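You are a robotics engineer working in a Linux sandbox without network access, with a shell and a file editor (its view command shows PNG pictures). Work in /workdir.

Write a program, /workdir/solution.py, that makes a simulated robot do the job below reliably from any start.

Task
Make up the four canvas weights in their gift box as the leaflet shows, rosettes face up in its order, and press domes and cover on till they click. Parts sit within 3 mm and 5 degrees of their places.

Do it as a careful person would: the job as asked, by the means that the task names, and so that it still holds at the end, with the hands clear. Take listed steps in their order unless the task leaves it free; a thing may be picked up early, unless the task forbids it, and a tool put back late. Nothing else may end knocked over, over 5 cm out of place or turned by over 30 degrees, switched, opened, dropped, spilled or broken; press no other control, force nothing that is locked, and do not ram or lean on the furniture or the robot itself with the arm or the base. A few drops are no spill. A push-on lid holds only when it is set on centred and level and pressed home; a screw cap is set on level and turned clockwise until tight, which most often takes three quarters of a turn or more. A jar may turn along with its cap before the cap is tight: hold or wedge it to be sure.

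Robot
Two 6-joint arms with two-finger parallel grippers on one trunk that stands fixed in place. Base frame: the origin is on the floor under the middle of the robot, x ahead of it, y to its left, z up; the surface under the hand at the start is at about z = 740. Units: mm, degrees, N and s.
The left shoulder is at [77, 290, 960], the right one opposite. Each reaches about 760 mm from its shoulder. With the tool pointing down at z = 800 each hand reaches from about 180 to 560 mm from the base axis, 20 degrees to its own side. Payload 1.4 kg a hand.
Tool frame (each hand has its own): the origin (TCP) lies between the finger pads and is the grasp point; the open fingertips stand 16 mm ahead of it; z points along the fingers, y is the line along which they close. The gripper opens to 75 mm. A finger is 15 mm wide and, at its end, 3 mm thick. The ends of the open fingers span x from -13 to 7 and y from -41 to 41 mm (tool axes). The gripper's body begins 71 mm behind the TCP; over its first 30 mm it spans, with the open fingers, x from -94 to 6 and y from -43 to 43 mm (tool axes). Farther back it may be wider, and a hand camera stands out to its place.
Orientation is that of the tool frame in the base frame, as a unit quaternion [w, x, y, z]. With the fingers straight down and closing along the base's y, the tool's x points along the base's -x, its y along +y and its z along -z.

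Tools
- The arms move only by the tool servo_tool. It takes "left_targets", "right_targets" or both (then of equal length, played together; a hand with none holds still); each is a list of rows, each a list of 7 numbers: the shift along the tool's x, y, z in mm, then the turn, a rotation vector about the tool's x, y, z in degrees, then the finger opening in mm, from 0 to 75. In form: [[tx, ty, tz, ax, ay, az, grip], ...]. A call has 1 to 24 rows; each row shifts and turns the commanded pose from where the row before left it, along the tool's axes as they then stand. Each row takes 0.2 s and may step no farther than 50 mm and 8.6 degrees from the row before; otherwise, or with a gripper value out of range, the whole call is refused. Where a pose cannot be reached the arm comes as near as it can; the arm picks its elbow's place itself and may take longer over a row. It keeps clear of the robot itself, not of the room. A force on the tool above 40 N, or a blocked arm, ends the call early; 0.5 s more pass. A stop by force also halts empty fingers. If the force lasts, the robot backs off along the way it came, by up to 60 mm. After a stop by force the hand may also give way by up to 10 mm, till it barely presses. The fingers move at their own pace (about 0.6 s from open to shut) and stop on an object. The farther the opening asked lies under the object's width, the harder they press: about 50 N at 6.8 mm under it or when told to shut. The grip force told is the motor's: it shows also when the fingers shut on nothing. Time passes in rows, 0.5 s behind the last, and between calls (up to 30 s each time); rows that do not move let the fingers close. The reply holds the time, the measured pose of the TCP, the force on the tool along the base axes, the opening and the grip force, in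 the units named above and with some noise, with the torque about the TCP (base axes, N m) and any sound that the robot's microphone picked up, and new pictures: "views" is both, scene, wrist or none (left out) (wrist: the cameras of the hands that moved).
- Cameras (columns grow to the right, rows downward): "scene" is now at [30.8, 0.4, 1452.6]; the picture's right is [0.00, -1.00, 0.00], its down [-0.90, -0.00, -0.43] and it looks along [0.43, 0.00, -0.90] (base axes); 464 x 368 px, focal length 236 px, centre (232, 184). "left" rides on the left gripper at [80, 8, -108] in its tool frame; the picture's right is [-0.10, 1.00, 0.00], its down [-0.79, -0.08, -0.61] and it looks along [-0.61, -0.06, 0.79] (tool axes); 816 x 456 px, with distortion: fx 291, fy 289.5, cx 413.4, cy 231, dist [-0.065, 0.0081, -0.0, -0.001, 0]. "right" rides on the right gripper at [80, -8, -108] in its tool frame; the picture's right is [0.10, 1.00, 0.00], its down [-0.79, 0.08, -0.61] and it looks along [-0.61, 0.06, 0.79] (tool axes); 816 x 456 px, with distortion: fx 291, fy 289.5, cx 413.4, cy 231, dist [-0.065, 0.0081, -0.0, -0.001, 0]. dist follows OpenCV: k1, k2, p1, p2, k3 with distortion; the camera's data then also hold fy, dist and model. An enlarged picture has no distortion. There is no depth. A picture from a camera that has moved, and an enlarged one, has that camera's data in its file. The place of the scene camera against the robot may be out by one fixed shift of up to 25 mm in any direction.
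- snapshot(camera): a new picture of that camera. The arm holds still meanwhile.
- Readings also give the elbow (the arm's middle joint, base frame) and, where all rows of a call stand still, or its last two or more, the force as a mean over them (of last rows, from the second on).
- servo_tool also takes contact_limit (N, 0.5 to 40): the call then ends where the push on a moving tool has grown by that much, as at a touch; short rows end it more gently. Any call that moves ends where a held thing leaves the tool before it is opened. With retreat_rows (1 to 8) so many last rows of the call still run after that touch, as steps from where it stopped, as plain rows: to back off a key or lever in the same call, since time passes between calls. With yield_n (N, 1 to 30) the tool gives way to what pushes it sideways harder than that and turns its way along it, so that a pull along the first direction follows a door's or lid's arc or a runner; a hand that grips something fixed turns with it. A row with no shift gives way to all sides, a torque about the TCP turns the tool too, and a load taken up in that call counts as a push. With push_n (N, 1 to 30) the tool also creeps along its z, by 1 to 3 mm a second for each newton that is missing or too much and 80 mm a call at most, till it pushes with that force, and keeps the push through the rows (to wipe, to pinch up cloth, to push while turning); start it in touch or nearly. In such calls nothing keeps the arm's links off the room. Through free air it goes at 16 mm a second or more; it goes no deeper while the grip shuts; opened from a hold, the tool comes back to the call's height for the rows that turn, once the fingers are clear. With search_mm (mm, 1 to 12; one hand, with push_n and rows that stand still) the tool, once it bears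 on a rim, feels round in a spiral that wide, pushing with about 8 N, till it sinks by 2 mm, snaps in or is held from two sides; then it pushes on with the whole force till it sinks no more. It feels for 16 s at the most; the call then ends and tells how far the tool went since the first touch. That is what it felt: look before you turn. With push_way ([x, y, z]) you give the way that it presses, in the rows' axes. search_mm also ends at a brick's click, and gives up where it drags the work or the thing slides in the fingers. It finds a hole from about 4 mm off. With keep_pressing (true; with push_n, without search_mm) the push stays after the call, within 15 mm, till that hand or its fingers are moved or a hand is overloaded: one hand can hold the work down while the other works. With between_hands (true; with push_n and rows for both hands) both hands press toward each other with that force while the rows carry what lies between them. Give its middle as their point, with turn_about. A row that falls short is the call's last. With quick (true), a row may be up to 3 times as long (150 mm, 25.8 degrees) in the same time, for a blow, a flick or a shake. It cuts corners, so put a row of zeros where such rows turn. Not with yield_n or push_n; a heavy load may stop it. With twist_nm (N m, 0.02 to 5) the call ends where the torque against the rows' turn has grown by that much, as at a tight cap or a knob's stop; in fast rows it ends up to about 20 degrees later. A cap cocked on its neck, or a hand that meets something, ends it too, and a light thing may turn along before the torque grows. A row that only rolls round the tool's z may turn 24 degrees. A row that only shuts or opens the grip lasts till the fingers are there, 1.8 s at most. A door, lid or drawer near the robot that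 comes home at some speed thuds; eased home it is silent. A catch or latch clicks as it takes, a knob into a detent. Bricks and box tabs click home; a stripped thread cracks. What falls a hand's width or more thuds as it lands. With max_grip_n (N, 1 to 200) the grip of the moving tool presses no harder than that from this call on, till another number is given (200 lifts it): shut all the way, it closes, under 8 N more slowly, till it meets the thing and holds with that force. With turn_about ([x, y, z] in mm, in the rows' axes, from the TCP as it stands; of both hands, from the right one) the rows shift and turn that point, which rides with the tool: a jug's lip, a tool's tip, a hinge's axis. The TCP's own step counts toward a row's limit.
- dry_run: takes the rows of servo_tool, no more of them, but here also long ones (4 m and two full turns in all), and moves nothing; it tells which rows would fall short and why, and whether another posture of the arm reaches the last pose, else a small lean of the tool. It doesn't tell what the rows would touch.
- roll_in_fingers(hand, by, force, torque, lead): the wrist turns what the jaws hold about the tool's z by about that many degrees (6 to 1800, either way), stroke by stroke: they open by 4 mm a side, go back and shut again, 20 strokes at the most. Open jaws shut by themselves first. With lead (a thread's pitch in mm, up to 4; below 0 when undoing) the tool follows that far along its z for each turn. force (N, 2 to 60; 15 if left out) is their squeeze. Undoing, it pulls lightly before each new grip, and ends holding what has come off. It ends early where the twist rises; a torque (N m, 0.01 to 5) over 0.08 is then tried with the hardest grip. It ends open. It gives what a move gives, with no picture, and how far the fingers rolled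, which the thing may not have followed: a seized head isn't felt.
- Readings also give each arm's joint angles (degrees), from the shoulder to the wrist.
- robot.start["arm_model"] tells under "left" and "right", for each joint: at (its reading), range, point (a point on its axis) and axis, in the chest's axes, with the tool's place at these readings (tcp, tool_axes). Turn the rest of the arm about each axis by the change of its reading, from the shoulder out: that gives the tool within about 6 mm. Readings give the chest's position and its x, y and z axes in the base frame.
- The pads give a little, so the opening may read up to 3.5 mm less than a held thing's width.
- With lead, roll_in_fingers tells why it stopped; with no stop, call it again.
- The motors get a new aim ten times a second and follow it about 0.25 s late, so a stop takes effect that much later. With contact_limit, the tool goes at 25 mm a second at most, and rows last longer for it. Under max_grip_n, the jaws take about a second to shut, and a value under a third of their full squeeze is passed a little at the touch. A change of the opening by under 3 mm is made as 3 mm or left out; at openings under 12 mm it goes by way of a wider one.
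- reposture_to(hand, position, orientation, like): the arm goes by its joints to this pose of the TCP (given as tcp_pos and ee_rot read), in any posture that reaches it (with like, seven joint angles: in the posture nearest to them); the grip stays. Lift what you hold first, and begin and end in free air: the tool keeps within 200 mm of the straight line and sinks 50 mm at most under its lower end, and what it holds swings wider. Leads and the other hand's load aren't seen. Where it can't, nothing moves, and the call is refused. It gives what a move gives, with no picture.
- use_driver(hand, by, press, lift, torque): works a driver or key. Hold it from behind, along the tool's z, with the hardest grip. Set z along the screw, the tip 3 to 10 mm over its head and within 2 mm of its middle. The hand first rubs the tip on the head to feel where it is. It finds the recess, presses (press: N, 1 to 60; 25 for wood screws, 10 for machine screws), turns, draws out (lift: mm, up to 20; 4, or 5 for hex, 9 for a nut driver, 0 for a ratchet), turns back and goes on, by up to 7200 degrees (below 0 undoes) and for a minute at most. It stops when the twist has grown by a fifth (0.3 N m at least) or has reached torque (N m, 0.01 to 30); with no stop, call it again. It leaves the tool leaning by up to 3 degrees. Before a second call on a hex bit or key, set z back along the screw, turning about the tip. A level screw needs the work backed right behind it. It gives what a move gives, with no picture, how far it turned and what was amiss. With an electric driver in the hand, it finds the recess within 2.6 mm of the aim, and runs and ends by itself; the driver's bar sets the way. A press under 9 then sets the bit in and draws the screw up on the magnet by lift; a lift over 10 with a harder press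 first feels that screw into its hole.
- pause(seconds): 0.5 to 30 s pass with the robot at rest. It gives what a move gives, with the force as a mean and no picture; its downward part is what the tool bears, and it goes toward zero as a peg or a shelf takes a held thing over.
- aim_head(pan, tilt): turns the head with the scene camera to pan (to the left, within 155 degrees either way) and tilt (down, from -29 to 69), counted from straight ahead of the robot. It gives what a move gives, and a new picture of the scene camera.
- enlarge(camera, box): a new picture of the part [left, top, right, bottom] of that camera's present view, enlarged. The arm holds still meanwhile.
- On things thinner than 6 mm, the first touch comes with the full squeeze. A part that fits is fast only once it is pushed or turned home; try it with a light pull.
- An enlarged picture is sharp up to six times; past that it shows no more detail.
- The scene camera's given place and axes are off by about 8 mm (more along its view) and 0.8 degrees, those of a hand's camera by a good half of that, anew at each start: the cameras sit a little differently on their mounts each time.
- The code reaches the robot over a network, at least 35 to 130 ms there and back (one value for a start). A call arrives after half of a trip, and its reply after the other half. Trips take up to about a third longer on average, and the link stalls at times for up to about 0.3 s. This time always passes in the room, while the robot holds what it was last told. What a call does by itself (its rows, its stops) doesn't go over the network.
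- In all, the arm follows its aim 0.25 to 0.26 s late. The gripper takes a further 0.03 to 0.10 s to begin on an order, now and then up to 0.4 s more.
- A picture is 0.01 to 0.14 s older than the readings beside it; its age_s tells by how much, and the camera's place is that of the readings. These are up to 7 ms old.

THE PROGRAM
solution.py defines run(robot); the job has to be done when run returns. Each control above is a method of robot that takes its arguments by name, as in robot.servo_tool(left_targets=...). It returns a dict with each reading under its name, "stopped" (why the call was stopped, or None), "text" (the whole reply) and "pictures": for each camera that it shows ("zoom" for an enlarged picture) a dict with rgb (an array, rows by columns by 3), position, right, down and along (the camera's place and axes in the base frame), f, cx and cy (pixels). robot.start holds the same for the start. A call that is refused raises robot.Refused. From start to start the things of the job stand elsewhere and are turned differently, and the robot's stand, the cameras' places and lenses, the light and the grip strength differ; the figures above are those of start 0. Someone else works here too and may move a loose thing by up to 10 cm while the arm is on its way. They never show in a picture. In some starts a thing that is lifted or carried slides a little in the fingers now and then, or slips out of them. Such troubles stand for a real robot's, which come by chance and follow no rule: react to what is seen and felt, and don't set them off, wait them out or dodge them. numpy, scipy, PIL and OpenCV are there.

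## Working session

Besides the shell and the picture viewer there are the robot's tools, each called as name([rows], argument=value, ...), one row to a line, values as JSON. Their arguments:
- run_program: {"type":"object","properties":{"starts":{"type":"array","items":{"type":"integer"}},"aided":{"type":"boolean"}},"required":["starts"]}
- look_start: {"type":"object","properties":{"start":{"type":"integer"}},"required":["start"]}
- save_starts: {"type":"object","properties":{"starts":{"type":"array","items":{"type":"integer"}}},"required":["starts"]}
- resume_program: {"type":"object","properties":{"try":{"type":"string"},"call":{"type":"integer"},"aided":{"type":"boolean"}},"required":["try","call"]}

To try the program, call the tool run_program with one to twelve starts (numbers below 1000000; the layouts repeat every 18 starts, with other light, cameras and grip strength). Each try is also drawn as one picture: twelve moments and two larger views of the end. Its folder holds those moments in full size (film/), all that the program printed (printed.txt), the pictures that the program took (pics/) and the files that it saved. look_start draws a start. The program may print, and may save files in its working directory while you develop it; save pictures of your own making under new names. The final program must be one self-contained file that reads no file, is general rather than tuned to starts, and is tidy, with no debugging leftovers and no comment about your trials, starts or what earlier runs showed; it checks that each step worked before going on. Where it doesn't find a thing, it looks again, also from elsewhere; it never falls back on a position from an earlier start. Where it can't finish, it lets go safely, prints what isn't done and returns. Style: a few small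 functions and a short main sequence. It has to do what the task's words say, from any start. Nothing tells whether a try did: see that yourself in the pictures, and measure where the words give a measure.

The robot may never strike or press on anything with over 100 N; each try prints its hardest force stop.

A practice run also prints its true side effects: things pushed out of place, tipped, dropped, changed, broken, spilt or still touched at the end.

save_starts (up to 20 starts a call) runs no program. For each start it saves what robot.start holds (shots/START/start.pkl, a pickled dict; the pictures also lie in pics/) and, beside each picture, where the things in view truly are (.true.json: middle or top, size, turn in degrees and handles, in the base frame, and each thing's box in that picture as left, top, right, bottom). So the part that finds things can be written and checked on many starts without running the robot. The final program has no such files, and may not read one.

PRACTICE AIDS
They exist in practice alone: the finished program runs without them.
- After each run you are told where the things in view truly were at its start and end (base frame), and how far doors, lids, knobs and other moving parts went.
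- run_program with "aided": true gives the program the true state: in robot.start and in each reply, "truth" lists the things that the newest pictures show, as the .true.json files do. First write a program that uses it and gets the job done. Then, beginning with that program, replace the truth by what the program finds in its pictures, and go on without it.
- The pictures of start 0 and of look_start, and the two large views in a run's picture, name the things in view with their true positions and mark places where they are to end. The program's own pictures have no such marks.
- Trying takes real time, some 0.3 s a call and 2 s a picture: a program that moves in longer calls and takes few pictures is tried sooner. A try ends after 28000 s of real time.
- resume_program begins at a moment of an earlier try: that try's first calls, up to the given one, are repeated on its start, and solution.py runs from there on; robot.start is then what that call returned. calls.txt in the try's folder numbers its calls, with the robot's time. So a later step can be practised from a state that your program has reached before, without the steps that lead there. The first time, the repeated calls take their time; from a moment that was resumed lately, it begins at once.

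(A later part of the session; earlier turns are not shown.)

```bash
cd /workdir && cat src/e_find.py src/f_table.py
```

```text
# ---------------------------------------------------------------- finding things

class Map(View):
    """Views from one place, redrawn as seen straight down at a pixel a millimetre."""

    def __init__(self, views, low, high):
        x, y = np.meshgrid(np.arange(low[0], high[0]), np.arange(high[1], low[1], -1))
        self.ground = np.dstack([x, y, np.full(x.shape, TABLE)]).astype(np.float32)
        total, count = 0, 0
        for view in views:
            pixels = view.project(self.ground)
            shown = sample(view.free, pixels) > 0.99
            blurred = cv2.GaussianBlur(view.image, (0, 0), 0.35 * view.scale(self.ground.mean((0, 1))))
            total, count = total + sample(blurred, pixels) * shown[..., None], count + shown
        eye = views[0].T[:3, 3]
        super().__init__(dict(rgb=total / np.maximum(count, 1)[..., None], position=eye, right=(1, 0, 0), down=(0, -1, 0),
                              along=(0, 0, -1), f=eye[2] - TABLE, cx=eye[0] - low[0], cy=high[1] - eye[1]))
        self.free = cv2.erode(np.float32(count > 0), np.ones((5, 5)))
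        self.field = edge_field(self.image, 0.8) * self.free[..., None]
        self.white = self.table_colour() if views[0].white is None else views[0].white

    def layer(self, image, z):
        """An image of this map, for things at height z."""
        return sample(image, self.project(self.ground + np.float32(UP * z)))

    def share(self, name, inner, outer, z):
        """For each place, the share of a ring round it that has this tint."""
        r = np.hypot(*np.mgrid[-outer:outer + 1, -outer:outer + 1])
        ring = np.float32((r >= inner) & (r <= outer))
        tinted, shown = (cv2.filter2D(self.layer(mask, z), -1, ring / ring.sum(), borderType=0)
                         for mask in (self.tint(name), self.free))
        return tinted / np.maximum(shown, 0.6)

    def votes(self, shape, z=0.0, yaws=(0,), pitch=1):
        """For each place, how well the shape's edges are borne out there, and at which yaw."""
        heights = np.round(shape.points[:, 2] / 2) * 2 if np.ptp(shape.points[:, 2]) < 50 else np.round(shape.points[:, 2] / 12) * 12
        layers = {h: cv2.blur(self.layer(self.field, z + h), (2 * pitch - 1,) * 2)[::pitch, ::pitch] for h in set(heights)}
        reach = int(norm(shape.points[:, :2], axis=1).max() / pitch) + 2
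        scores = []
        for yaw in yaws:
            spin = pose(turn=UP * yaw)
            cells = np.round(apply(spin, shape.points)[:, :2] * [1, -1] / pitch).astype(int) + reach
            ways = doubled(apply(spin, shape.tangents)[:, 1::-1]) / len(cells)
            score = 0
            for (h, layer), part in product(layers.items(), (0, 1)):
                kernel = np.zeros((2 * reach + 1,) * 2, np.float32)
                np.add.at(kernel, tuple(cells[heights == h, ::-1].T), ways[heights == h, part])
                score = score + cv2.filter2D(layer[..., part], -1, kernel, borderType=0)
            scores.append(score)
        return [cv2.resize(np.float32(a), tuple(self.size), interpolation=cv2.INTER_NEAREST)
                for a in (np.max(scores, 0), np.array(yaws)[np.argmax(scores, 0)])]

    def peaks(self, score, least, z=0.0, yaws=None):
        """(score, pose) of each peak of a score, best first."""
        score, found = score.copy(), []
        while score.max() > least and len(found) < 8:
            row, column = np.unravel_index(score.argmax(), score.shape)
            found.append((score.max(), pose(self.ground[row, column] + UP * z, UP * (0 if yaws is None else yaws[row, column]))))
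            cv2.circle(score, (int(column), int(row)), 28, 0, -1)
        return found

    def local(self, T):
        """The map's places in the frame of T."""
        return apply(inv(level(T)), self.ground).transpose(2, 0, 1)


def find_round(chart, name, z):
    """For each place on the chart, how much it looks like a round part whose foot is z above the table."""
    if name in COLOURS:
        rim = chart.share(name, 11, 18, z + 4) - chart.share(name, 23, 27, z + 4) / 2
        return rim * np.clip(chart.share("pale", 0, 9, z + 5) * 6, 0, 1)
    if name == "shell":
        score = chart.share("purple", 0, 23, z + 12)
    elif name == "slug":
        plain = np.minimum(chart.share("grey", 0, 12, z + 12), 1 - 4 * chart.share("gold", 16, 26, z + 6))
        score = chart.votes(SLUG, z)[0] * np.clip(plain * 1.3, 0, 1)
    else:
        ring = chart.share("gold", 19, 26, z + 6) - chart.share("gold", 0, 13, z + 6) - chart.share("gold", 33, 38, z + 6)
        score = chart.votes(DOME, z)[0].clip(0) * np.clip(ring * 3, 0, 1)
    return score * (chart.share("grey", 32, 38, 0) > 0.3)


def likeness(view, name, T):
    """How much of a part's own colour the view shows where the part would be; a slug is known by what it hides."""
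    tint, radius, z = {"shell": ("purple", 17, 20), "slug": ("purple", 13, 12), "dome": ("gold", 23.5, 10.5)}.get(name, (name, 17.3, 4))
    points = apply(T, circle(radius, z)[:, :3])
    if name == "dome":
        points = points[np.argsort(norm(points - view.T[:3, 3], axis=1))[:30]]
    return abs((name == "slug") - view.tinted(tint, points))


def find_box(chart):
    """The box's pose, its long axis either way round."""
    mask = cv2.morphologyEx(chart.layer(chart.tint("navy"), 12), cv2.MORPH_OPEN, np.ones((3, 3)))
    mask = cv2.morphologyEx(np.uint8(mask > 0.5), cv2.MORPH_CLOSE, np.ones((5, 5)))
    for contour in sorted(cv2.findContours(mask, cv2.RETR_EXTERNAL, cv2.CHAIN_APPROX_SIMPLE)[0], key=cv2.contourArea)[::-1]:
        (column, row), (length, width), angle = cv2.minAreaRect(contour)
        if 205 < max(length, width) < 270 and 45 < min(length, width) < 85:
            return pose(chart.ground[int(row), int(column)], UP * (-angle if length > width else 90 - angle))
    return None


# ---------------------------------------------------------------- what lies on the table

# grip, leeway: height of the fingertips above the foot and how far it may be out; seat: height of the foot in the box;
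# rim: how far above its seat the foot meets the part below it; floor: where the fingertips would meet that part;
# proud: how far it may seem to stand above its seat when it is in; least: lowest score that counts as a find.
Kind = namedtuple("Kind", "shape count radius height grip leeway seat rim floor proud least")
KINDS = {**dict.fromkeys(COLOURS, Kind(DISC, 1, 18.5, 6, 0.7, 0.7, 26, 4, 30, 2.2, 0.7)),
         "shell": Kind(SHELL, 4, 24, 20, 8.5, 1.5, 10, 6, 16, 2, 0.75),
         "dome": Kind(DOME, 4, 24, 18.5, 4.5, 1.2, 26, 4, 27, 3, 0.45),
         "slug": Kind(SLUG, 4, 15, 12, 7, 1.2, 14, 11, 30, 3, 0.25),
         "cover": Kind(COVER, 1, 30, COVER_SIZE[2], 45, 2, 8, 8, 16, 6, 0.38)}
Plan = namedtuple("Plan", "cost arm tilt azimuth")
TILTS = (0, 10, -12, 20, -24, 28, 35, 41)
STAND = 14.0
GRIP = 20
CARRY = TABLE + 62


class Part:
    def __init__(self, name, T):
        self.name, self.kind, self.T = name, KINDS[name], T

    def askew(self):
        return lean_of(self.T) > 6

    def block(self):
        """The room that it takes: half its length and width, a rounding beyond these, and its height."""
        half, radius = (np.array(COVER_SIZE[:2]) / 2, 0) if self.name == "cover" else ((0, 0), self.kind.radius)
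        return half, radius, self.kind.height


class Table:
    """Where the box, the leaflet and the loose parts are, what is in the box, and where a part was sought in vain."""

    def __init__(self, robot):
        self.robot = robot
        self.head = View(robot.aim_head(pan=0, tilt=60)["pictures"]["scene"])
        self.correction = np.eye(4)
        self.box = self.box_seen = self.leaflet = self.chart = None
        self.loose, self.placed, self.blanks = [], [], []

    def head_pictures(self):
        tiles = [np.array([x, y, TABLE]) + list(product((-165, 165), (-150, 150), (0, 20)))
                 for x in (310, 610) for y in (-405, -135, 135, 405)]
        return [self.robot.enlarge(camera="scene", box=self.head.frame(tile))["pictures"]["zoom"] for tile in tiles]

    def head_view(self):
        """The head camera's picture of the box and what is above it, its pose set right by the box."""
        corners = apply(self.box_seen, list(product((-130, 130), (-42, 42), (0, 85))))
        picture = self.robot.enlarge(camera="scene", box=self.head.frame(corners))["pictures"]["zoom"]
        return View(picture, self.box @ inv(self.box_seen))

    def register_head(self):
        """Learns where exactly the head camera sees the box, while nothing hides it."""
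        self.box_seen = inv(self.correction) @ self.box
        view, shape = self.head_view(), self.assembly()
        T = align(view, shape, self.box @ variations((9, 9, 0, 0, 0, 2), (1, 1, 1, 1, 1, 0.5)))
        T, support = fit(view, shape, T, (5, 5, 2, 0.1, 0.1, 1))
        note(head=support, by=twist(inv(self.box) @ T))  #D
        self.box_seen = self.box_seen @ inv(self.box) @ T

    def head_chart(self, pictures):
        return Map([View(picture, self.correction) for picture in pictures], (150, -550), (790, 550))

    def assembly(self):
        """The box with all that is in it, as one shape."""
        return joined([(BOX, np.eye(4))] + [(part.kind.shape, part.T) for part in self.placed])

    def track_box(self, view, others=()):
        """Brings the box's pose up to date from a view in which it lies near where it was."""
        shape, spread = self.assembly(), (3, 3, 2, 0.4, 0.4, 1)
        T, support = fit(view, shape, self.box, spread, others, (2, 1.5, 1, 0.7, 0.5))
        if support < 0.6:
            T = align(view, shape, self.box @ variations((12, 12, 3.6, 0, 0, 4), (1.2, 1.2, 1.2, 1, 1, 1)), others, 1.2)
            T, support = fit(view, shape, T, spread, others)
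        note(box=support, moved=(T - self.box)[:3, 3])  #D
        if support < 0.45:
            raise Trouble("the box is not where it was")
        self.box = T

    def track_shell(self, view, pocket, others):
        """Measures where the shell stands in its pocket, in which it has some play."""
        shell = self.shell_in(pocket)
        if shell:
            others = [*others, *((part.kind.shape, self.box @ part.T) for part in self.placed if part is not shell)]
            T, support = fit(view, SHELL, self.box @ shell.T, (1, 1, 0.2, 0.2, 0.2, 0.01), others, (1.2, 0.8, 0.5))
            shift = (inv(self.box) @ T)[:2, 3] - (pocket, 0)
            note(shell=shift, s=support)  #D
            if support > 0.55 and norm(shift) < 2.5:
                shell.T[:2, 3] = shift + (pocket, 0)

    def find_leaflet(self, chart):
        score, yaws = chart.votes(LEAFLET, 0, np.arange(-30, 31, 2), 2)
        found = chart.peaks(score * (chart.ground[..., 0] > self.box[0, 3] + 60), 0.3, 0, yaws)
        self.leaflet = found[0][1] if found else None

    def off_leaflet(self, chart):
        if self.leaflet is None:
            return chart.free
        x, y, _ = chart.local(self.leaflet)
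        return chart.free * ((x < -5) | (abs(y) > 225 + x / 3))

    def find_parts(self, chart, names=KINDS):
        """The missing parts that the chart shows outside the box."""
        x, y, _ = chart.local(self.box)
        vacant, found = self.off_leaflet(chart) * ((abs(x) > 118) | (abs(y) > 30)), []
        for name in filter(self.missing, names):
            z, yaws = STAND * (name in COLOURS), None
            if name == "cover":
                chart.field *= cv2.erode(vacant, np.ones((15, 15)))[..., None]
                score, yaws = chart.votes(COVER, 0, np.arange(0, 180, 3), 2)
            else:
                score = find_round(chart, name, z) * vacant
                for part in self.loose + found:
                    score *= np.hypot(*chart.local(part.T)[:2]) > part.kind.radius + 10
            found += [Part(name, T) for _, T in chart.peaks(score, KINDS[name].least, z, yaws)[:self.missing(name)]]
        return found

    def clearance(self, points, without=()):
        """How far these points keep from the things on the table."""
        blocks = [(self.box, (118, 30), 0, 16)]
        blocks += [(self.box @ part.T, *part.block()) for part in self.placed if part not in without]
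        blocks += [(part.T, *part.block()) for part in self.loose if part not in without]
        gaps = []
        for T, half, radius, top in blocks:
            X = apply(inv(T), points)
            gaps.append(np.maximum(norm(np.maximum(abs(X[:, :2]) - half, 0), axis=1) - radius, 2 * (X[:, 2] - top) + 8).min())
        if self.leaflet is not None:
            x, y, z = apply(inv(self.leaflet), points).T
            gaps.append(np.maximum(0.4 * z - x, abs(y) - 225).min() - 5)
        return min(gaps, default=99)

    def cost(self, arm, goal, opening, without=()):
        """How awkward it is for the arm to come down to goal with its fingers so wide."""
        points = apply(goal, hand_points(opening))
        gap = self.clearance(points, without)
        if gap < 3 or points[-18:, 2].min() < TABLE + 15:
            return np.inf
        cost = arm.strain(goal) + 0.5 * max(0, 14 - gap)
        return cost if cost == np.inf or arm.strain(raised(goal, CARRY + 5 - goal[2, 3])) < np.inf else np.inf

    def opening(self, kind, foot):
        return min(75, 2 * kind.radius + (9 if self.on_box(foot) else 18))

    def grip_at(self, arm, tilt, kind, T, without=()):
        """The easiest way for an arm at this tilt to have its fingers round a part at T; if it leans, they close across the lean."""
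        foot = T[:3, 3]
        hosts = [part for part in self.placed if norm((self.box @ part.T)[:2, 3] - foot[:2]) < 15]
        bearing = azimuth_of(foot - arm.pivots[0])
        rolls = (-108, *range(-90, 91, 15), 108)
        if lean_of(T) > 6:
            rolls = [(azimuth_of(T[:3, 2]) - bearing + turn + 180) % 360 - 180 for turn in (-15, 0, 15, 165, 180, 195)]
        cost, roll = min((self.cost(arm, hand_pose(foot + UP * kind.grip, bearing + roll, tilt), self.opening(kind, foot),
                                    [*without, *hosts]), roll) for roll in rolls)
        return Plan(cost, arm, tilt, bearing + roll)

    def on_box(self, point):
        return (abs(apply(inv(self.box), point)[:2]) < (125, 40)).all()

    def plan(self, arms, part, foot=None, relay=np.inf):
        """The easiest grip of a part with which it can be carried to foot. One that takes it part of the way costs relay more."""
        best = Plan(np.inf, None, 0, 0)
        for tilt, arm in product(TILTS, arms):
            if best.cost < 0.1 * abs(tilt):
                break
            plan = self.grip_at(arm, tilt, part.kind, part.T, [part])
            cost = plan.cost + 0.1 * abs(tilt)
            if cost < best.cost and foot is not None:
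                cost += min(relay, self.grip_at(arm, tilt, part.kind, pose(foot), [part]).cost)
            if cost < best.cost:
                best = plan._replace(cost=cost)
        return best

    def access(self, arms, part):
        """The easiest way to bring a hand over a part in the box; the hand that is there already is preferred."""
        arms = sorted(arms, key=lambda arm: norm(arm.tip[:3, 3] - self.box[:3, 3]))
        plan = self.plan(arms[:1], part)
        if plan.cost > 6:
            other = self.plan(arms[1:], part)
            plan = other if other.cost + 6 < plan.cost else plan
        if plan.arm is None:
            raise Trouble("the box is out of reach")
        return plan

    def free_spots(self):
        """Bare places on the table, nearest to the box first."""
        bare = self.chart.share("grey", 0, 45, 0)
        spots = [np.array([x, y, TABLE]) for x, y in product(range(240, 541, 30), range(-240, 241, 30))]
        spots = [spot for spot in spots if sample(bare, self.chart.project(spot)[None, None]) > 0.95 and self.clearance(spot[None]) > 50]
        return sorted(spots, key=lambda spot: norm(spot - self.box[:3, 3]))

    def seat(self, name, pocket):
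        """Where a part belongs, in the frame of the box: in the pocket, or on the shell that stands in it."""
        shell = self.shell_in(pocket)
        return pose((*(shell.T[:2, 3] if shell else (pocket, 0)), KINDS[name].seat))

    def cover_seat(self):
        return self.box @ pose(UP * KINDS["cover"].seat)

    def over_seat(self, name, pocket):
        """Where the foot of a part first meets its seat."""
        return (self.box @ self.seat(name, pocket))[:3, 3] + UP * KINDS[name].rim

    def shell_in(self, pocket):
        return next((part for part in self.placed if part.name == "shell" and abs(part.T[0, 3] - pocket) < 10), None)

    def lying(self, name):
        return [part for part in self.loose if part.name == name]

    def missing(self, name):
        """How many parts of this name are neither known to lie loose nor in their places."""
        return max(0, KINDS[name].count - sum(part.name == name for part in self.loose + self.placed))
```

```bash
cd /workdir && cat src/g_job.py src/h_load.py
```

```text
# ---------------------------------------------------------------- getting ready

def box_on_chart(chart, shape, before=np.eye(4)):
    """The box's pose on a chart of the head camera, the same way round as before."""
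    box = find_box(chart)
    if box is None:
        raise Trouble("the box is not in sight")
    box = box @ pose(turn=UP * 180 * (box[:3, 0] @ before[:3, 0] < 0))
    box = align(chart, shape, box @ variations((24, 24, 30, 0, 0, 2), (1.5, 1.5, 10, 1, 1, 1)), step=2)
    return fit(chart, shape, box, (10, 10, 15, 0.5, 0.5, 2), reaches=(3, 2, 2, 2))[0]


def colour_order(chart, box):
    """The colours of the dots in the pockets, which are those of the leaflet's rosettes."""
    shares = [{colour: chart.tinted(colour, apply(box, circle(7, 10, x)[:, :3])) for colour in COLOURS} for x in POCKETS]
    return max(permutations(COLOURS), key=lambda order: sum(share[colour] for share, colour in zip(shares, order)))


def box_by_dots(view, box, order):
    """The box's pose from its coloured dots, in a view that may be some degrees out."""
    chart = Map([view], box[:2, 3] - 190, box[:2, 3] + 190)
    dots, pixels = [], []
    for colour, x in zip(order, POCKETS):
        for _, T in chart.peaks(chart.share(colour, 0, 12, 10) * (chart.share("navy", 17, 26, 12) > 0.4), 0.55, 10)[:1]:
            dots.append((x, 0, 10))
            pixels.append(view.project(T[:3, 3]))
    if len(dots) < 3:
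        return None

    def misses(x):
        return np.r_[(view.project(apply(box @ pose(x[:3], x[3:]), dots)) - pixels).ravel() / 3, x / (15, 15, 15, 2.5, 2.5, 2.5)]
    x = least_squares(misses, np.zeros(6), loss="soft_l1").x
    return box @ pose(x[:3], x[3:])


def lookout(arm, table, point, roll, tilt):
    """A pose well above the table from which the hand's camera faces the point, or None."""
    azimuth = azimuth_of(point - arm.pivots[0]) + roll
    for distance in (230, 280, 330):
        T = hand_pose((0, 0, 0), azimuth, tilt)
        T[:3, 3] = point + 35 * heading(azimuth) - apply(T, CAMERA + distance * np.array([-0.61, 0, 0.79]))
        T[2, 3] = max(T[2, 3], TABLE + 75)
        if arm.strain(T) < 6 and table.clearance(apply(T, hand_points(75))) > 30:
            return T
    return None


def calibrate(arm, table, order, trust):
    """Looks at the box from several sides to learn the errors of the arm's readings."""
    sights, fingers = [], False
    for roll, tilt in ((0, 10), (45, 0), (25, 25), (-25, 25), (-45, 0), (0, -10), (20, 5), (-20, 5)):
        goal = lookout(arm, table, table.box[:3, 3], roll, tilt)
        if goal is None or fingers and len(sights) > 5:
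            continue
        arm.travel(goal, TABLE + 75)
        fingers = fingers or arm.find_fingers()
        view = arm.look(apply(table.box, list(product((-160, 160), (-70, 70), (0, 16)))))
        arm.white = view.table_colour() if arm.white is None else arm.white
        box = box_by_dots(view, table.box, order) if fingers else None
        if box is None:
            continue
        box = align(view, BOX, box @ variations((3, 3, 9, 4, 0, 0), (1.5, 1.5, 1.5, 2, 1, 1)), step=1.5)
        box, support = fit(view, BOX, box, (20, 20, 20, 4, 4, 4), reaches=(3, 2, 1.5, 1, 0.7, 0.5))
        note(sup=support); show(view, [(BOX, box)], "cal")  #D
        if support > 0.6:
            sights.append((arm.q, inv(arm.tip) @ box))
            table.box = arm.calibrate(sights, table.box, trust)
    note(arm.side, off=arm.offsets, stand=twist(arm.stand), mount=twist(arm.mount), end=True)  #D
    return len(sights) > 2


def locate(table, arm, part, reach):
    """Measures a loose part that lies within reach of where it is thought to be. False if it is not there."""
    shape, others = part.kind.shape, [(table.assembly(), table.box)]
    if part.name == "cover":
        view = arm.look(apply(part.T, COVER_BLOCK))
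        T = align(view, shape, part.T @ variations((reach, reach, 3, 0, 0, reach / 3), (1, 1, 1, 1, 1, 0.5)))
        part.T, support = fit(view, shape, T, (3, 3, 2, 0.5, 0.3, 1))
        note(sup=support, end=True); show(view, [(COVER, part.T)], "cover")  #D
        return support > 0.42
    view = arm.look(around(part.T[:3, 3], part.kind.radius + reach + 8))
    lean, T, support = 3 if part.askew() else 0.3, part.T, 0
    for drop in (0, STAND / 2, STAND) if part.name in COLOURS and reach > 5 else (0,):
        if support < 0.75:
            start = align(view, shape, raised(part.T, -drop) @ variations((reach, reach, min(reach, 4), 0, 0, 0), 1), others)
            T, support = max((T, support), fit(view, shape, start, (3, 3, 1.5, lean, lean, 0.01), others), key=lambda found: found[1])
    looks = likeness(view, part.name, T)
    note(loc=(T - part.T)[:3, 3], z=T[2, 3] - TABLE, sup=support, looks=looks); show(view, [(shape, T)], part.name, others)  #D
    if support + 0.2 * looks > 0.65:
        part.T = T if part.askew() else level(T)
    return support + 0.2 * looks > 0.65


class Job:
    def __init__(self, robot):
        self.arms = [Arm(robot, side) for side in ("left", "right")]
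        self.table = Table(robot)
        self.order = self.load = self.heard = None

    def use(self, arm):
        """Takes every other arm out of the way."""
        for other in self.arms:
            if other is not arm:
                other.park()
        return arm

    def get_ready(self):
        """Finds the box, reads its order of colours, calibrates the arms and maps the table."""
        table = self.table
        self.use(None)
        chart = table.head_chart(table.head_pictures())
        seen = box_on_chart(chart, BOX)
        for _ in range(4):
            self.order = colour_order(chart, seen)
            note(self.order, seen[:3, 3], end=True)  #D
            table.box = level(seen, TABLE)
            table.find_leaflet(chart)
            arms = sorted(self.arms, key=lambda arm: norm(arm.pivots[0, :2] - seen[:2, 3]))
            done = all(calibrate(self.use(arm), table, self.order, trust) for arm, trust in zip(arms, (30, 0.5)))
            self.use(None)
            pictures = table.head_pictures()
            chart = table.head_chart(pictures)
            before, seen = seen, box_on_chart(chart, BOX, seen)
            if done and norm(apply(seen, BOX.points) - apply(before, BOX.points), axis=1).max() < 3:
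                table.correction = level(table.box) @ inv(level(seen))
                return self.map_table(table.head_chart(pictures))
        raise Trouble("the hands' cameras do not make out the box")

    def map_table(self, chart):
        table = self.table
        table.chart, table.loose = chart, []
        table.find_leaflet(chart)
        table.loose = [part for part in table.find_parts(chart) if sum(norm(part.T[:2, 3] - blank) < 20 for blank in table.blanks) < 2]
        table.register_head()
        note("map", " ".join("%s%d,%d" % (p.name[:2], *p.T[:2, 3]) for p in table.loose), end=True)  #D

    def survey(self):
        """Maps the table anew with the arms out of the way."""
        table = self.table
        self.use(None)
        chart = table.head_chart(table.head_pictures())
        seen = box_on_chart(chart, table.assembly(), table.box)
        note(BOX=(seen - table.box)[:3, 3])  #D
        if norm(apply(seen, BOX.points) - apply(table.box, BOX.points), axis=1).max() > 5:
            table.box = level(seen, TABLE)
        self.map_table(chart)

    def search(self, name):
        """The loose parts of this name. If none is known, the hands' cameras look over the table for one."""
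        table = self.table
        for arm, (x, y) in product(self.arms, ((330, 20), (300, 300), (560, 350), (580, 60))):
            point = np.array([x, y * arm.sign, TABLE])
            goal = None if table.lying(name) else lookout(arm, table, point, 0, 10)
            if goal is not None:
                self.use(arm).travel(goal, TABLE + 75)
                chart = Map([arm.look()], point[:2] - 220, point[:2] + 220)
                table.loose += [part for part in table.find_parts(chart, [name]) if locate(table, arm, part, 12)]
                note("SEARCH", " ".join("%s%d,%d" % (p.name[:2], *p.T[:2, 3]) for p in table.lying(name)), end=True)  #D
        if not table.lying(name):
            raise Trouble(f"no {name} part is in sight")
        return table.lying(name)

    def find_again(self, arm, part, reach):
        """Measures a loose part anew."""
        if not locate(self.table, arm, part, reach):
            self.table.blanks.append(part.T[:2, 3])
            raise Trouble(f"the {part.name} part is not where it was")

    def recover(self, trouble):
        """Frees the hand, unless it still carries something, and takes stock."""
        note("TROUBLE", trouble, end=True)  #D
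        if self.load and not self.load.in_fingers():
            self.load = None
        for arm in self.arms:
            arm.shunned.append(arm.tip)
            if arm.opening == 0 and not (self.load and self.load.arm is arm):
                arm.release()
        self.survey()

    def persist(self, step, *details):
        """Repeats a step until it reports that its part is home."""
        trouble, self.heard = None, self.snaps()
        for _ in range(12):
            try:
                if trouble:
                    self.recover(trouble)
                    trouble = None
                if step(self, *details):
                    return
            except (Trouble, self.table.robot.Refused) as error:
                trouble = error
        raise Trouble(trouble or "a part does not get into its place")

    def snaps(self):
        return sum(arm.snaps for arm in self.arms)

    def lift(self, arm, part, holder):
        """Shuts the fingers on a part and lifts it a little."""
        arm.grip(0, GRIP)
        note(w=arm.width, end=True)  #D
        load = holder(arm, part)
        load.check()
        self.load = load
        self.table.loose.remove(part)
        arm.glide(raised(arm.tip, 15), step=5)
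        load.check()

    def let_go(self):
        arm, self.load = self.load.arm, None
        arm.release()


# ---------------------------------------------------------------- holding and pressing

class Load:
    """A round part between the fingers; held is its pose in the frame of the fingertips."""

    def __init__(self, arm, part):
        self.arm, self.part, self.tries = arm, part, 0
        T = inv(arm.tip) @ part.T
        self.held = pose(T[:3, 3] * (1, 0, 1), (0, np.degrees(np.arctan2(T[0, 2], T[2, 2])), 0))

    @property
    def T(self):
        return self.arm.tip @ self.held

    @property
    def tilt(self):
        """The tilt of the hand at which the part is level."""
        return np.degrees(np.arctan2(self.held[2, 0], -self.held[2, 2]))

    def hand(self, T):
        """The pose of the fingertips that puts the part at T."""
        return T @ inv(self.held)

    def overhang(self):
        """How far the fingertips reach below the part's foot."""
        return -apply(inv(self.held), [(-6, 0, 0), (6, 0, 0)])[:, 2].min()

    def shapes(self):
        return [(self.part.kind.shape, self.T)]

    def in_fingers(self):
        return abs(self.arm.width + 1 - 2 * self.part.kind.radius) < 3.5

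    def check(self):
        if not self.in_fingers():
            raise Trouble(f"the {self.part.name} part is not in the fingers")

    def measure(self, view=None):
        """Measures how the part sits between the fingers."""
        self.check()
        shape = self.part.kind.shape
        view = view or self.arm.look(around(self.T[:3, 3], 40, 10, 25))
        best = (self.T, 0.0)
        for reach in ((0, 0, 0, 0, 0, 0), (3, 0, 4, 0, 6, 0), (14, 0, 14, 0, 42, 0)):
            if best[1] < (0.8 if reach[0] < 5 else 0.55):
                T = align(view, shape, self.T @ variations(reach, (1, 1, 1, 1, 3, 1)))
                best = max(best, fit(view, shape, T, (2, 0.4, 2, 0.4, 3, 0.01)), key=lambda found: found[1])
        note(held=twist(inv(self.T) @ best[0])[[0, 1, 2, 4]], sup=best[1])  #D
        if best[1] < 0.4:
            show(view, [(shape, best[0])], "lost")  #D
            raise Trouble(f"the {self.part.name} part cannot be made out in the fingers")
        self.held = inv(self.arm.tip) @ best[0]


def touch(arm, goal):
    """Sets the fingertips lightly on something."""
    arm.grip(12)
    arm.settle(raised(goal, 6), (1.5, 2.5))
    arm.lean_on([raised(goal, 3), goal, goal], 4)


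def rub(arm, goal, way):
    """Slides what lies under the fingertips along this way."""
    touch(arm, goal)
    arm.lean_on([pose(way * share) @ goal for share in (0.3, 0.6, 0.9, 1.2, 1.4, 1.4)], 4)
    note("rub", way, arm.tip[:3, 3] - goal[:3, 3], arm.force, end=True)  #D
    arm.rise(20)


def press_home(arm, goal):
    """Presses on a part harder and harder until it clicks."""
    snaps = arm.snaps
    touch(arm, goal)
    for force in range(8, 33, 3):
        if arm.snaps == snaps:
            arm.lean_on([goal] * 3, force)
            note(force, arm.force[2])  #D
    note(arm.tip[:3, 3] - goal[:3, 3], end=True)  #D
    arm.lean_on([goal] * 2, 2)
    arm.glide(raised(goal, 25), step=8)
    return arm.snaps > snaps
```

```bash
cd /workdir && cat src/i_round.py src/j_cover.py src/k_main.py; cat xdev.py; cat st.sh; cat exp23.py
```

```text
# ---------------------------------------------------------------- shells, slugs, discs and domes

def install(job, name, pocket):
    """One go at getting a round part into its place. True once it is seen to sit there."""
    table = job.table
    if not job.load and table.missing(name):
        if confirm(job, name, pocket):
            table.placed.append(Part(name, table.seat(name, pocket)))
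            return True
        if table.missing(name):
            job.survey()
    if not job.load:
        fetch(job, name, pocket)
    deliver(job, pocket)


def fetch(job, name, pocket):
    """Picks up a part of this name: one that has gone astray on the box, else the one that lies toward the pocket."""
    table, goal = job.table, job.table.over_seat(name, pocket)
    parts = sorted(job.search(name), key=lambda part: part.T[1, 3])
    parts = [part for part in parts if table.on_box(part.T[:3, 3])] or parts
    rank = sum(table.over_seat(name, x)[1] < goal[1] for x in POCKETS if x > pocket)
    part = parts[min(rank, len(parts) - 1)]
    plan = table.plan(job.arms, part, goal, relay=15)
    note("==", name, pocket, plan.arm and plan.arm.side, plan.cost, plan.tilt, int(plan.azimuth), end=True)  #D
    if plan.arm is None:
        raise Trouble(f"the {name} part is out of reach")
    pick(job, plan, part)


def pick(job, plan, part):
    """Grips a part and lifts it."""
    table, arm, kind = job.table, job.use(plan.arm), part.kind

    def hand(height):
        return hand_pose(part.T[:3, 3] + UP * height, plan.azimuth, plan.tilt)
    on_box = table.on_box(part.T[:3, 3])
    floor = table.box[2, 3] + kind.floor if on_box else TABLE
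    grip = max(kind.grip, floor + 0.5 + 5.5 * np.sin(np.radians(abs(plan.tilt))) - part.T[2, 3])
    arm.opening = table.opening(kind, part.T[:3, 3])
    arm.travel(hand(kind.height + 20), CARRY)
    job.find_again(arm, part, 5 if on_box else 18)
    arm.settle(hand(kind.height + 6), (3, 3))
    for _ in range(3):
        arm.settle(hand(grip), (1.5, kind.leeway))
        job.find_again(arm, part, 3)
        miss = (arm.tip - hand(grip))[:3, 3]
        if norm(miss[:2]) < 2.5 and abs(miss[2]) < kind.leeway + 0.4:
            break
    if norm(miss[:2]) > 4 or abs(miss[2]) > kind.leeway + 1.2:
        raise Trouble(f"the fingers do not get round the {part.name} part")
    note(miss=miss)  #D
    job.lift(arm, part, Load)
    job.load.measure()


def deliver(job, pocket):
    """Lets the carried part into its seat, or sets it down where it can be gripped better."""
    load, table = job.load, job.table
    part, arm = load.part, job.use(load.arm)
    plan = table.grip_at(arm, load.tilt, part.kind, pose(table.over_seat(part.name, pocket)))
    load.tries += 1
    if plan.cost > 15 or load.tries > 2 or load.overhang() > 4:
        return set_down(job, table.over_seat(part.name, pocket))

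    def place(height):
        """The pose of the part in which neither it nor the fingertips come nearer than height to what is below them."""
        spare = max(0, part.kind.floor + load.overhang() - part.kind.seat - part.kind.rim)
        return pose(table.over_seat(part.name, pocket) + UP * (height + spare), UP * plan.azimuth)
    arm.travel(load.hand(place(18)), CARRY)
    for attempt in range(8):
        view = arm.look(around(place(0)[:3, 3], 50, 15, 25))
        load.measure(view)
        table.track_box(view, load.shapes())
        table.track_shell(view, pocket, load.shapes())
        miss = (load.T - place(1.8))[:3, 3]
        note(miss=miss, end=True); show(view, load.shapes() + [(table.assembly(), table.box)], "lower")  #D
        if norm(miss[:2]) < 0.8 + 0.1 * attempt and miss[2] < 1.5:
            return job.let_go()
        if not arm.settle(load.hand(place(1.8)), (0.7, 1.0), [load.held[:3, 3]]):
            note("BLOCKED")  #D
            arm.rise(7)
    raise Trouble(f"the {part.name} part does not come to rest over its seat")


def set_down(job, goal=None):
    """Puts the carried part on a bare place from which it can be brought to goal."""
    load, table, options = job.load, job.table, []
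    tilt = np.clip(load.tilt, min(TILTS), max(TILTS))
    for spot in table.free_spots():
        plan = table.grip_at(load.arm, tilt, load.part.kind, pose(spot))
        if plan.cost < np.inf:
            onward = 0 if goal is None else table.plan(job.arms, Part(load.part.name, pose(spot)), goal).cost
            options.append((plan.cost + min(onward, 50), *spot, plan.azimuth))
        if options and (min(options)[0] < 2 or len(options) > 10):
            break
    if not options:
        raise Trouble(f"there is no room to set the {load.part.name} part down")
    _, *spot, azimuth = min(options)
    note("== down", np.array(spot), min(options)[0], end=True)  #D
    hand = hand_pose(spot, azimuth, tilt)
    hand[:3, 3] += spot - (hand @ load.held)[:3, 3]
    lowest = apply(hand, [*apply(load.held, load.part.kind.shape.points), (-6, 0, 0), (6, 0, 0)])[:, 2].min()
    hand = raised(hand, TABLE + 1 - lowest)
    load.arm.travel(raised(hand, 12), CARRY)
    load.arm.settle(hand, (3, 1.2))
    load.check()
    table.loose.append(Part(load.part.name, pose(spot)))
    job.let_go()


def confirm(job, name, pocket):
    """Sees to it that a part lying at its seat sits home in it. False if there is none, or if it has to be gripped anew."""
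    table, kind = job.table, KINDS[name]
    plan = table.access(job.arms, Part(name, pose(table.over_seat(name, pocket))))
    arm = job.use(plan.arm)

    def hand(T, height=0):
        return hand_pose(apply(T, UP * kind.height) + UP * height, plan.azimuth, plan.tilt)
    for attempt in range(3):
        arm.opening = 75
        above = hand(table.box @ table.seat(name, pocket), 24)
        arm.travel(above, above[2, 3] if norm(arm.tip[:2, 3] - above[:2, 3]) < 20 else CARRY)
        T = inspect(table, arm, name, pocket)
        if T is None:
            return False
        seat = table.box @ table.seat(name, pocket)
        astray = inv(seat) @ T
        if name == "dome" and job.snaps() > job.heard:
            return True
        if norm(astray[:2, 3]) < 2.5 and astray[2, 3] < kind.proud and lean_of(astray) < 4.5:
            if name != "dome" or press_home(arm, hand(T)):
                return True
        elif attempt < 2 and norm(astray[:2, 3]) < 6:
            way = heading(azimuth_of((seat - T)[:3, 3]))
            rub(arm, pose(-19 * way * (name == "shell")) @ hand(T), way * (3 + norm(astray[:2, 3])))
        else:
            break
    table.loose.append(Part(name, T))
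    return False


def inspect(table, arm, name, pocket):
    """The pose of the part that lies in or by this seat, or None."""
    view = arm.look(around(table.over_seat(name, pocket), 50, 15, 25))
    table.track_box(view, [(KINDS[name].shape, table.box @ table.seat(name, pocket))])
    return part_at_seat(view, name, table.box @ table.seat(name, pocket), [(table.assembly(), table.box)])


def part_at_seat(view, name, seat, others):
    shape, rim = KINDS[name].shape, KINDS[name].rim
    best = (0.0, None)
    for reach, step, doubt in (((0,) * 6, 1, 0), ((8, 8, 0.6 * rim, 12, 12, 0), (1, 1, 0.2 * rim, 6, 6, 1), 0.07),
                               ((18, 18, 6, 32, 32, 0), (1.5, 1.5, 2, 8, 8, 1), 0.14)):
        if best[0] > 1.7 - 2 * doubt:
            break
        T = align(view, shape, raised(seat, 0.75 * rim * (doubt > 0)) @ variations(reach, step), others, np.min(step))
        if doubt:
            T = align(view, shape, T @ variations((2, 2, 2, 6, 6, 0), (0.7, 0.7, 1, 2, 2, 1)), others, 0.7)
        T, support = fit(view, shape, T, (2, 2, 2, 4, 4, 0.01), others)
        looks = likeness(view, name, T)
        note("RES", twist(inv(seat) @ T)[:5], support, looks)  #D
        if support + looks - doubt > best[0] and support > 0.45 and looks > 0.5:
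            best = (support + looks - doubt, T)
    note(end=True); show(view, [(shape, seat if best[1] is None else best[1]), others[0]], "res")  #D
    return best[1]


# ---------------------------------------------------------------- the cover

COVER_CARRY = 54


class CoverLoad(Load):
    """The cover between the fingers. If they lean sideways, it keeps its pose unless it turns square to them."""

    def __init__(self, arm, part):
        super().__init__(arm, part)
        self.square, self.held = self.held, inv(arm.tip) @ part.T

    def in_fingers(self):
        return 56 < self.arm.width < 70

    def measure(self, views, search=False):
        self.check()
        if self.arm.width < 60.5 and abs(self.held[1, 2]) > 0.08:
            self.held = self.square
        best = fit(views, COVER, self.T, (2, 1, 1, 1, 1, 0.5), reaches=(2, 1.5, 1, 0.7, 0.5))
        if search or best[1] < 0.5:
            T = align(views, COVER, self.T @ variations((14, 2, 6, 0, 5, 0), (1, 2, 1.5, 1, 0.5, 1)))
            best = max(best, fit(views, COVER, T, (2, 1, 2, 1, 1, 0.5)), key=lambda found: found[1])
        note(held=twist(inv(self.T) @ best[0]), sup=best[1]); [show(view, [(COVER, best[0])], "held") for view in views]  #D
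        if best[1] < 0.35:
            raise Trouble("the cover cannot be made out in the fingers")
        self.held = inv(self.arm.tip) @ best[0]


def cover_grips():
    """(awkwardness, pose of the fingertips on the cover) for grips across it, easiest first."""
    grips = []
    for along, tilt, side in product((0, -20, 20, -40, 40), (0, 10, -10, 20, -20, 30), (0, 7, -7, 14, -14, 20, -20)):
        drop = 30 * abs(np.sin(np.radians(side)))
        reach = drop + 18 - 0.45 * abs(side)
        middle = -np.tan(np.radians(side)) * (reach + drop) / 2
        grip = pose((along, 0, COVER_SIZE[2]), (side, 0, 0)) @ pose((0, middle, -reach), (0, 180 - tilt, 0))
        grips.append((abs(along) / 15 + abs(tilt) / 10 + (side / 7) ** 2, grip))
    return sorted(grips, key=lambda grip: grip[0])


def cover_way(arm, cover, grip, goal):
    """(cost, turn) of the easier way round in which the cover, held by this grip, is brought down to goal."""
    def cost(T):
        return arm.strain(T @ grip) + arm.strain(raised(T, COVER_CARRY) @ grip) + 0.02 * abs(azimuth_of((inv(cover) @ T)[:3, 0]))
    return min((cost(goal @ pose(turn=UP * turn)), turn) for turn in (0, 180))


def plan_cover(job, part):
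    """(cost, arm, the cover's pose either way round, grip) of the easiest way to carry the cover to the box."""
    best = (np.inf, None, None, None)
    for (awkward, grip), arm, turn in product(cover_grips(), job.arms, (0, 180)):
        if awkward > best[0]:
            break
        T = part.T @ pose(turn=UP * turn)
        cost = awkward + job.table.cost(arm, T @ grip, 75, [part])
        if cost < best[0]:
            best = min(best, (cost + cover_way(arm, T, grip, job.table.cover_seat())[0], arm, T, grip), key=lambda plan: plan[0])
    return best


def close_box(job):
    """One go at getting the cover on. True once it is seen on the box and has clicked."""
    if not job.load and job.table.missing("cover"):
        if confirm_cover(job):
            return True
        if job.table.missing("cover"):
            job.survey()
    if not job.load:
        fetch_cover(job)
    deliver_cover(job)


def fetch_cover(job):
    """Grips the cover and lifts it."""
    table, part = job.table, job.search("cover")[0]
    cost, arm, T, grip = plan_cover(job, part)
    note("== cover", arm and arm.side, cost, arm and twist(grip), end=True)  #D
    if arm is None:
        raise Trouble("the cover is out of reach")
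    job.use(None)
    table.register_head()
    part.T, arm.opening, above = T, 75, T @ grip @ pose(-50 * UP)
    arm.travel(above, max(above[2, 3], TABLE + 75))
    job.find_again(arm, part, 12)
    for back, within in ((30, (1.5, 3)), (0, (1.5, 2))):
        arm.settle(part.T @ grip @ pose(-back * UP), within)
        job.find_again(arm, part, 3)
    miss = twist(inv(part.T @ grip) @ arm.tip)
    note(miss=miss)  #D
    if (abs(miss[:3]) > (15, 5, 5)).any():
        raise Trouble("the fingers do not get round the cover")
    job.lift(arm, part, CoverLoad)


def deliver_cover(job):
    """Lowers the cover over the domes and onto the box, and lets go."""
    load, table = job.load, job.table
    arm = job.use(load.arm)
    cost, turn = cover_way(arm, load.part.T, inv(load.held), table.cover_seat())
    load.tries += 1
    if cost == np.inf or load.tries > 3:
        return put_back(job)

    def place(height):
        return table.cover_seat() @ pose(UP * height, UP * turn)

    def lower(height, within):
        """Brings the cover to this height over its seat, and tells how far its ends are then seen to be off."""
        arm.settle(load.hand(place(height)), (within, 1.5), apply(load.held, COVER_ENDS))
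        view = arm.look(apply(load.T, COVER_BLOCK))
        if height > 40:
            table.track_box(view)
        load.measure([view, arm.masked(table.head_view(), FINGER_PARTS + BODY_PARTS)], search=height > 40)
        note("rel", height, twist(inv(place(0)) @ load.T), arm.force, end=True)  #D
        return apply(load.T, COVER_ENDS) - apply(place(height), COVER_ENDS)

    def centre(height, within):
        return any(norm(lower(height, within)[:, :2], axis=1).max() < within + 0.4 * attempt for attempt in range(1, 5))
    above = load.hand(place(COVER_CARRY))
    arm.travel(above, above[2, 3])
    if centre(46, 2):
        arm.settle(load.hand(place(30)), (1.5, 2.5), apply(load.held, COVER_ENDS))
        for _ in range(3):
            if centre(12, 0.8) and lower(1, 1)[:, 2].max() < 3.5 or job.snaps() > job.heard:
                return job.let_go()
    raise Trouble("the cover does not go down on the box")


def put_back(job):
    """Returns the cover to where it was picked up."""
    load, arm = job.load, job.load.arm
    above = load.hand(raised(load.part.T, COVER_CARRY + 8))
    arm.travel(above, above[2, 3])
    arm.settle(load.hand(raised(load.part.T, 1)), (2, 1.5))
    load.check()
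    job.table.loose.append(load.part)
    job.let_go()


def confirm_cover(job):
    """Presses home a cover that sits on the box. False if there is none, or if it has to be gripped anew."""
    table = job.table
    for along in (0, -70, 70):
        plan = table.access(job.arms, Part("cover", table.cover_seat() @ pose((along, 0, 0))))
        arm = job.use(plan.arm)

        def hand(height):
            return hand_pose(apply(table.cover_seat(), (along, 0, COVER_SIZE[2] + height)), plan.azimuth, plan.tilt)
        arm.opening = 75
        arm.travel(hand(40), hand(40)[2, 3])
        T = cover_on_box(table, arm)
        if T is None:
            return False
        if job.snaps() > job.heard:
            return True
        miss = apply(T, COVER_ENDS) - apply(table.cover_seat(), COVER_ENDS)
        if norm(miss[:, :2], axis=1).max() > 3.5 or miss[:, 2].max() > KINDS["cover"].proud:
            break
        if press_home(arm, hand(1)):
            return True
    table.loose.append(Part("cover", T))
    return False


def cover_on_box(table, arm):
    """The pose of a cover that lies on the box, or None."""
    view, best = arm.look(apply(table.cover_seat(), COVER_BLOCK)), (None, 0.45)
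    table.track_box(view)
    for height, reach, step, doubt in ((1, (0,) * 6, 1, 0), (4, (8, 8, 6, 8, 2, 2), (2, 1.5, 2, 4, 1, 1), 0.04),
                                       (20, (24, 24, 18, 0, 8, 8), (4, 3, 6, 1, 4, 2), 0.08)):
        if best[1] < 0.7:
            T = align(view, COVER, raised(table.cover_seat(), height) @ variations(reach, step), step=np.max(step) / 2)
            T, support = fit(view, COVER, T, (3, 3, 3, 4, 2, 1), reaches=(2.5, 1.5, 1, 0.7, 0.5))
            note("RES", twist(inv(table.cover_seat()) @ T), support)  #D
            best = max(best, (T, support - doubt), key=lambda found: found[1])
    note(end=True); show(view, [(COVER, table.cover_seat() if best[0] is None else best[0])], "onbox")  #D
    return best[0]


# ---------------------------------------------------------------- the job

def finish(job):
    """Sets down what is still in the fingers and takes the hands away."""
    for _ in range(2):
        try:
            if job.load and job.load.in_fingers():
                (put_back if job.load.part.name == "cover" else set_down)(job)
            return job.use(None)
        except (Trouble, job.table.robot.Refused) as trouble:
            print("While clearing the hands:", trouble)


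def run(robot):
    robot = Counted(robot)  #D
    job, stages = Job(robot), ["shells", "slugs", "discs", "domes", "cover"]
    try:
        job.get_ready()
        checkpoint(job, "ready")  #D
        for names in (["shell"] * 4, ["slug"] * 4, job.order, ["dome"] * 4):
            for name, pocket in zip(names, POCKETS):
                job.persist(install, name, pocket)
            checkpoint(job, stages[0])  #D
            stages.pop(0)
        job.persist(close_box)
        print("The box is made up and closed.")
    except (Trouble, robot.Refused) as trouble:
        print(f"Not done: {', '.join(stages)} ({trouble}).")
    finish(job)

import pickle
np.set_printoptions(precision=1,suppress=True,linewidth=200)
NSAVE=[0];DEV={};LINE=[];LOG=open('log.txt','a') if __name__!='dv' else None
TRACE=open('trace.txt','a') if LOG else None
def fmt(v):
    if isinstance(v,np.ndarray): return '['+' '.join('%.1f'%x for x in v.ravel())+']'
    if isinstance(v,(float,np.floating)): return '%.2f'%v
    return str(v)[:150]
def note(*a,end=False,**k):
    LINE.extend([fmt(x) for x in a]+['%s=%s'%(n,fmt(v)) for n,v in k.items()])
    if end:
        if LOG: LOG.write('%d| '%NSAVE[0]+' '.join(LINE)+'\n');LOG.flush()
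        else: print(' '.join(LINE))
        LINE.clear()
def show(view,items,name,others=()):
    im=cv2.cvtColor(view.image.clip(0,255).astype(np.uint8),cv2.COLOR_RGB2BGR);NSAVE[0]+=1
    if not LOG: return
    pickle.dump(dict(view={k:v for k,v in view.__dict__.items() if k not in('image','free')},rgb=cv2.imencode('.jpg',im,[1,96])[1],free=cv2.imencode('.png',view.free.astype(np.uint8))[1],T=[T for _,T in items],others=[T for _,T in others]),open('v%03d_%s.pkl'%(NSAVE[0],name),'wb'))
    for k,(shape,T) in enumerate(items):
        _,u,_=outline(view,shape,T,[o for j,o in enumerate(items) if j!=k]+list(others))
        for q in u: cv2.circle(im,(int(q[0]*16),int(q[1]*16)),10,[(0,255,0),(0,255,255),(255,255,0)][k%3],-1,cv2.LINE_AA,4)
    cv2.imwrite('v%03d_%s.jpg'%(NSAVE[0],name),im)
def loadview(f):
    d=pickle.load(open(f,'rb'));v=View.__new__(View);v.__dict__.update(d['view']);v.image=cv2.imdecode(d['rgb'],1)[...,::-1].astype(np.float32);v.free=cv2.imdecode(d['free'],0).astype(np.float32);return v,d['T'],d['others']
def extra(r): return {q[:25]:v for q,v in r.items() if not q.startswith(('left_','right_','chest','head','arm_model')) and 'joints allow' not in q and q not in('text','truth','pictures','time') and v is not None}
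class Counted:
    def __init__(s,robot,n=0): s.r=robot;s.n=n;s.start=robot.start;s.Refused=robot.Refused
    def __getattr__(s,k):
        def f(**a):
            s.n+=1;r=getattr(s.r,k)(**a)
            for h in ('left','right'):
                if a.get('hand')==h: a[h+'_targets']=[[-1]*7]
                if h+'_targets' in a: TRACE.write('%d v%d %s rows%d g%.0f %s F%s w%.1f gf%.0f q%s %s\n'%(s.n,NSAVE[0],h[0],len(a[h+'_targets']),a[h+'_targets'][-1][6],r[h+'_tcp_pos'],r[h+'_force'],r[h+'_grip_width'],r[h+'_gripper_force'],r[h+'_joint angles'],extra(r) or ''));TRACE.flush()
            return r
        return f
def checkpoint(job,label=''):
    t=job.table;n=t.robot.n
    d=dict(n=n,arms=[{k:v for k,v in a.__dict__.items() if k not in('robot','reply')} for a in job.arms],order=job.order,head=t.head.__dict__,
      table={k:v for k,v in t.__dict__.items() if k not in('robot','head','chart','loose','placed')},loose=[(p.name,p.T) for p in t.loose],placed=[(p.name,p.T) for p in t.placed])
    pickle.dump(d,open('ck%04d_%s.pkl'%(n,label),'wb'))
def restore(robot,f):
    d=pickle.load(open(f,'rb'));robot=Counted(robot,d['n']);job=Job.__new__(Job);job.arms=[];job.order=d['order'];job.robot=robot;job.load=None;job.heard=0
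    for s in d['arms']: a=Arm.__new__(Arm);a.__dict__.update(s);a.robot=robot;a.snaps=0;a.shunned=[];a.reply=robot.start;job.arms.append(a)
    t=job.table=Table.__new__(Table);t.__dict__.update(d['table']);t.robot=robot;t.head=View.__new__(View);t.head.__dict__.update(d['head']);t.chart=None;t.blanks=[]
    t.loose=[Part(*p) for p in d['loose']];t.placed=[Part(*p) for p in d['placed']];return job
#!/bin/bash
# per-run summary
for d in runs/$1_start*; do echo "--- $d $(tail -1 $d/printed.txt | cut -c1-150)"; grep -oE "TROUBLE.*|BLOCKED|REFUSED.*|SEARCH|rub |heard=[a-z]*|== down|== cover|stopped=.{0,60}" $d/log.txt | sort | uniq -c | tr -s ' ' | tr '\n' ';'; echo; done
CK='/workdir/runs/033_start48/ck0712_domes.pkl'
def run(robot):
    job=restore(robot,CK);table=job.table;job.survey();fetch_cover(job);load=job.load;arm=load.arm
    _,turn=cover_way(arm,load.part.T,inv(load.held),table.cover_seat())
    def place(h,off=(0,0)): return table.cover_seat()@pose(UP*h,UP*turn)@pose((*off,0))
    def meas(box=False,search=False):
        v=arm.look(apply(load.T,COVER_BLOCK))
        if box: table.track_box(v)
        load.measure([v,arm.masked(table.head_view(),FINGER_PARTS+BODY_PARTS)],search);note('rel',twist(inv(place(0))@load.T),end=True)
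    def st(l): note(l,twist(inv(place(0))@load.T),arm.force,arm.width)
    for k,(mode,off) in enumerate([('own',(0,0)),('own',(2,2)),('own',(-2.5,-1.5)),('own',(3,-2)),('robot',(2,2)),('robot',(-2.5,-1.5)),('robot',(0,0))]):
        note('==',mode,off,end=True)
        if k: arm.rise(45);job.survey()
        A=load.hand(place(COVER_CARRY));arm.travel(A,A[2,3]);meas(True,True)
        arm.glide(load.hand(place(44)),step=8);meas(True)
        arm.glide(load.hand(place(13,off)),step=8);meas()
        arm.settle(load.hand(place(12,off)),(1,1.5),apply(load.held,COVER_ENDS));meas()
        ok=arm.settle(load.hand(place(1,off)),(1,1.5),apply(load.held,COVER_ENDS));st(ok)
        if mode=='own':
            for r0,r1 in((1.5,4),(4,6.5)):
                arm.lean_on([pose(r*heading(a))@load.hand(place(1,off)) for r,a in zip(np.linspace(r0,r1,23),np.arange(23)*45)]+[load.hand(place(1,off))],3);st('spiral')
        else:
            for _ in range(2):
                arm.take(arm.robot.servo_tool(**{arm.side+'_targets':[[0.]*7]*3},push_n=8,search_mm=5,push_way=(arm.read[:3,:3].T@-UP).tolist()));st('search');arm.anchor(arm.read)
        note(end=True);meas(False,True)
        if job.snaps(): break
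```

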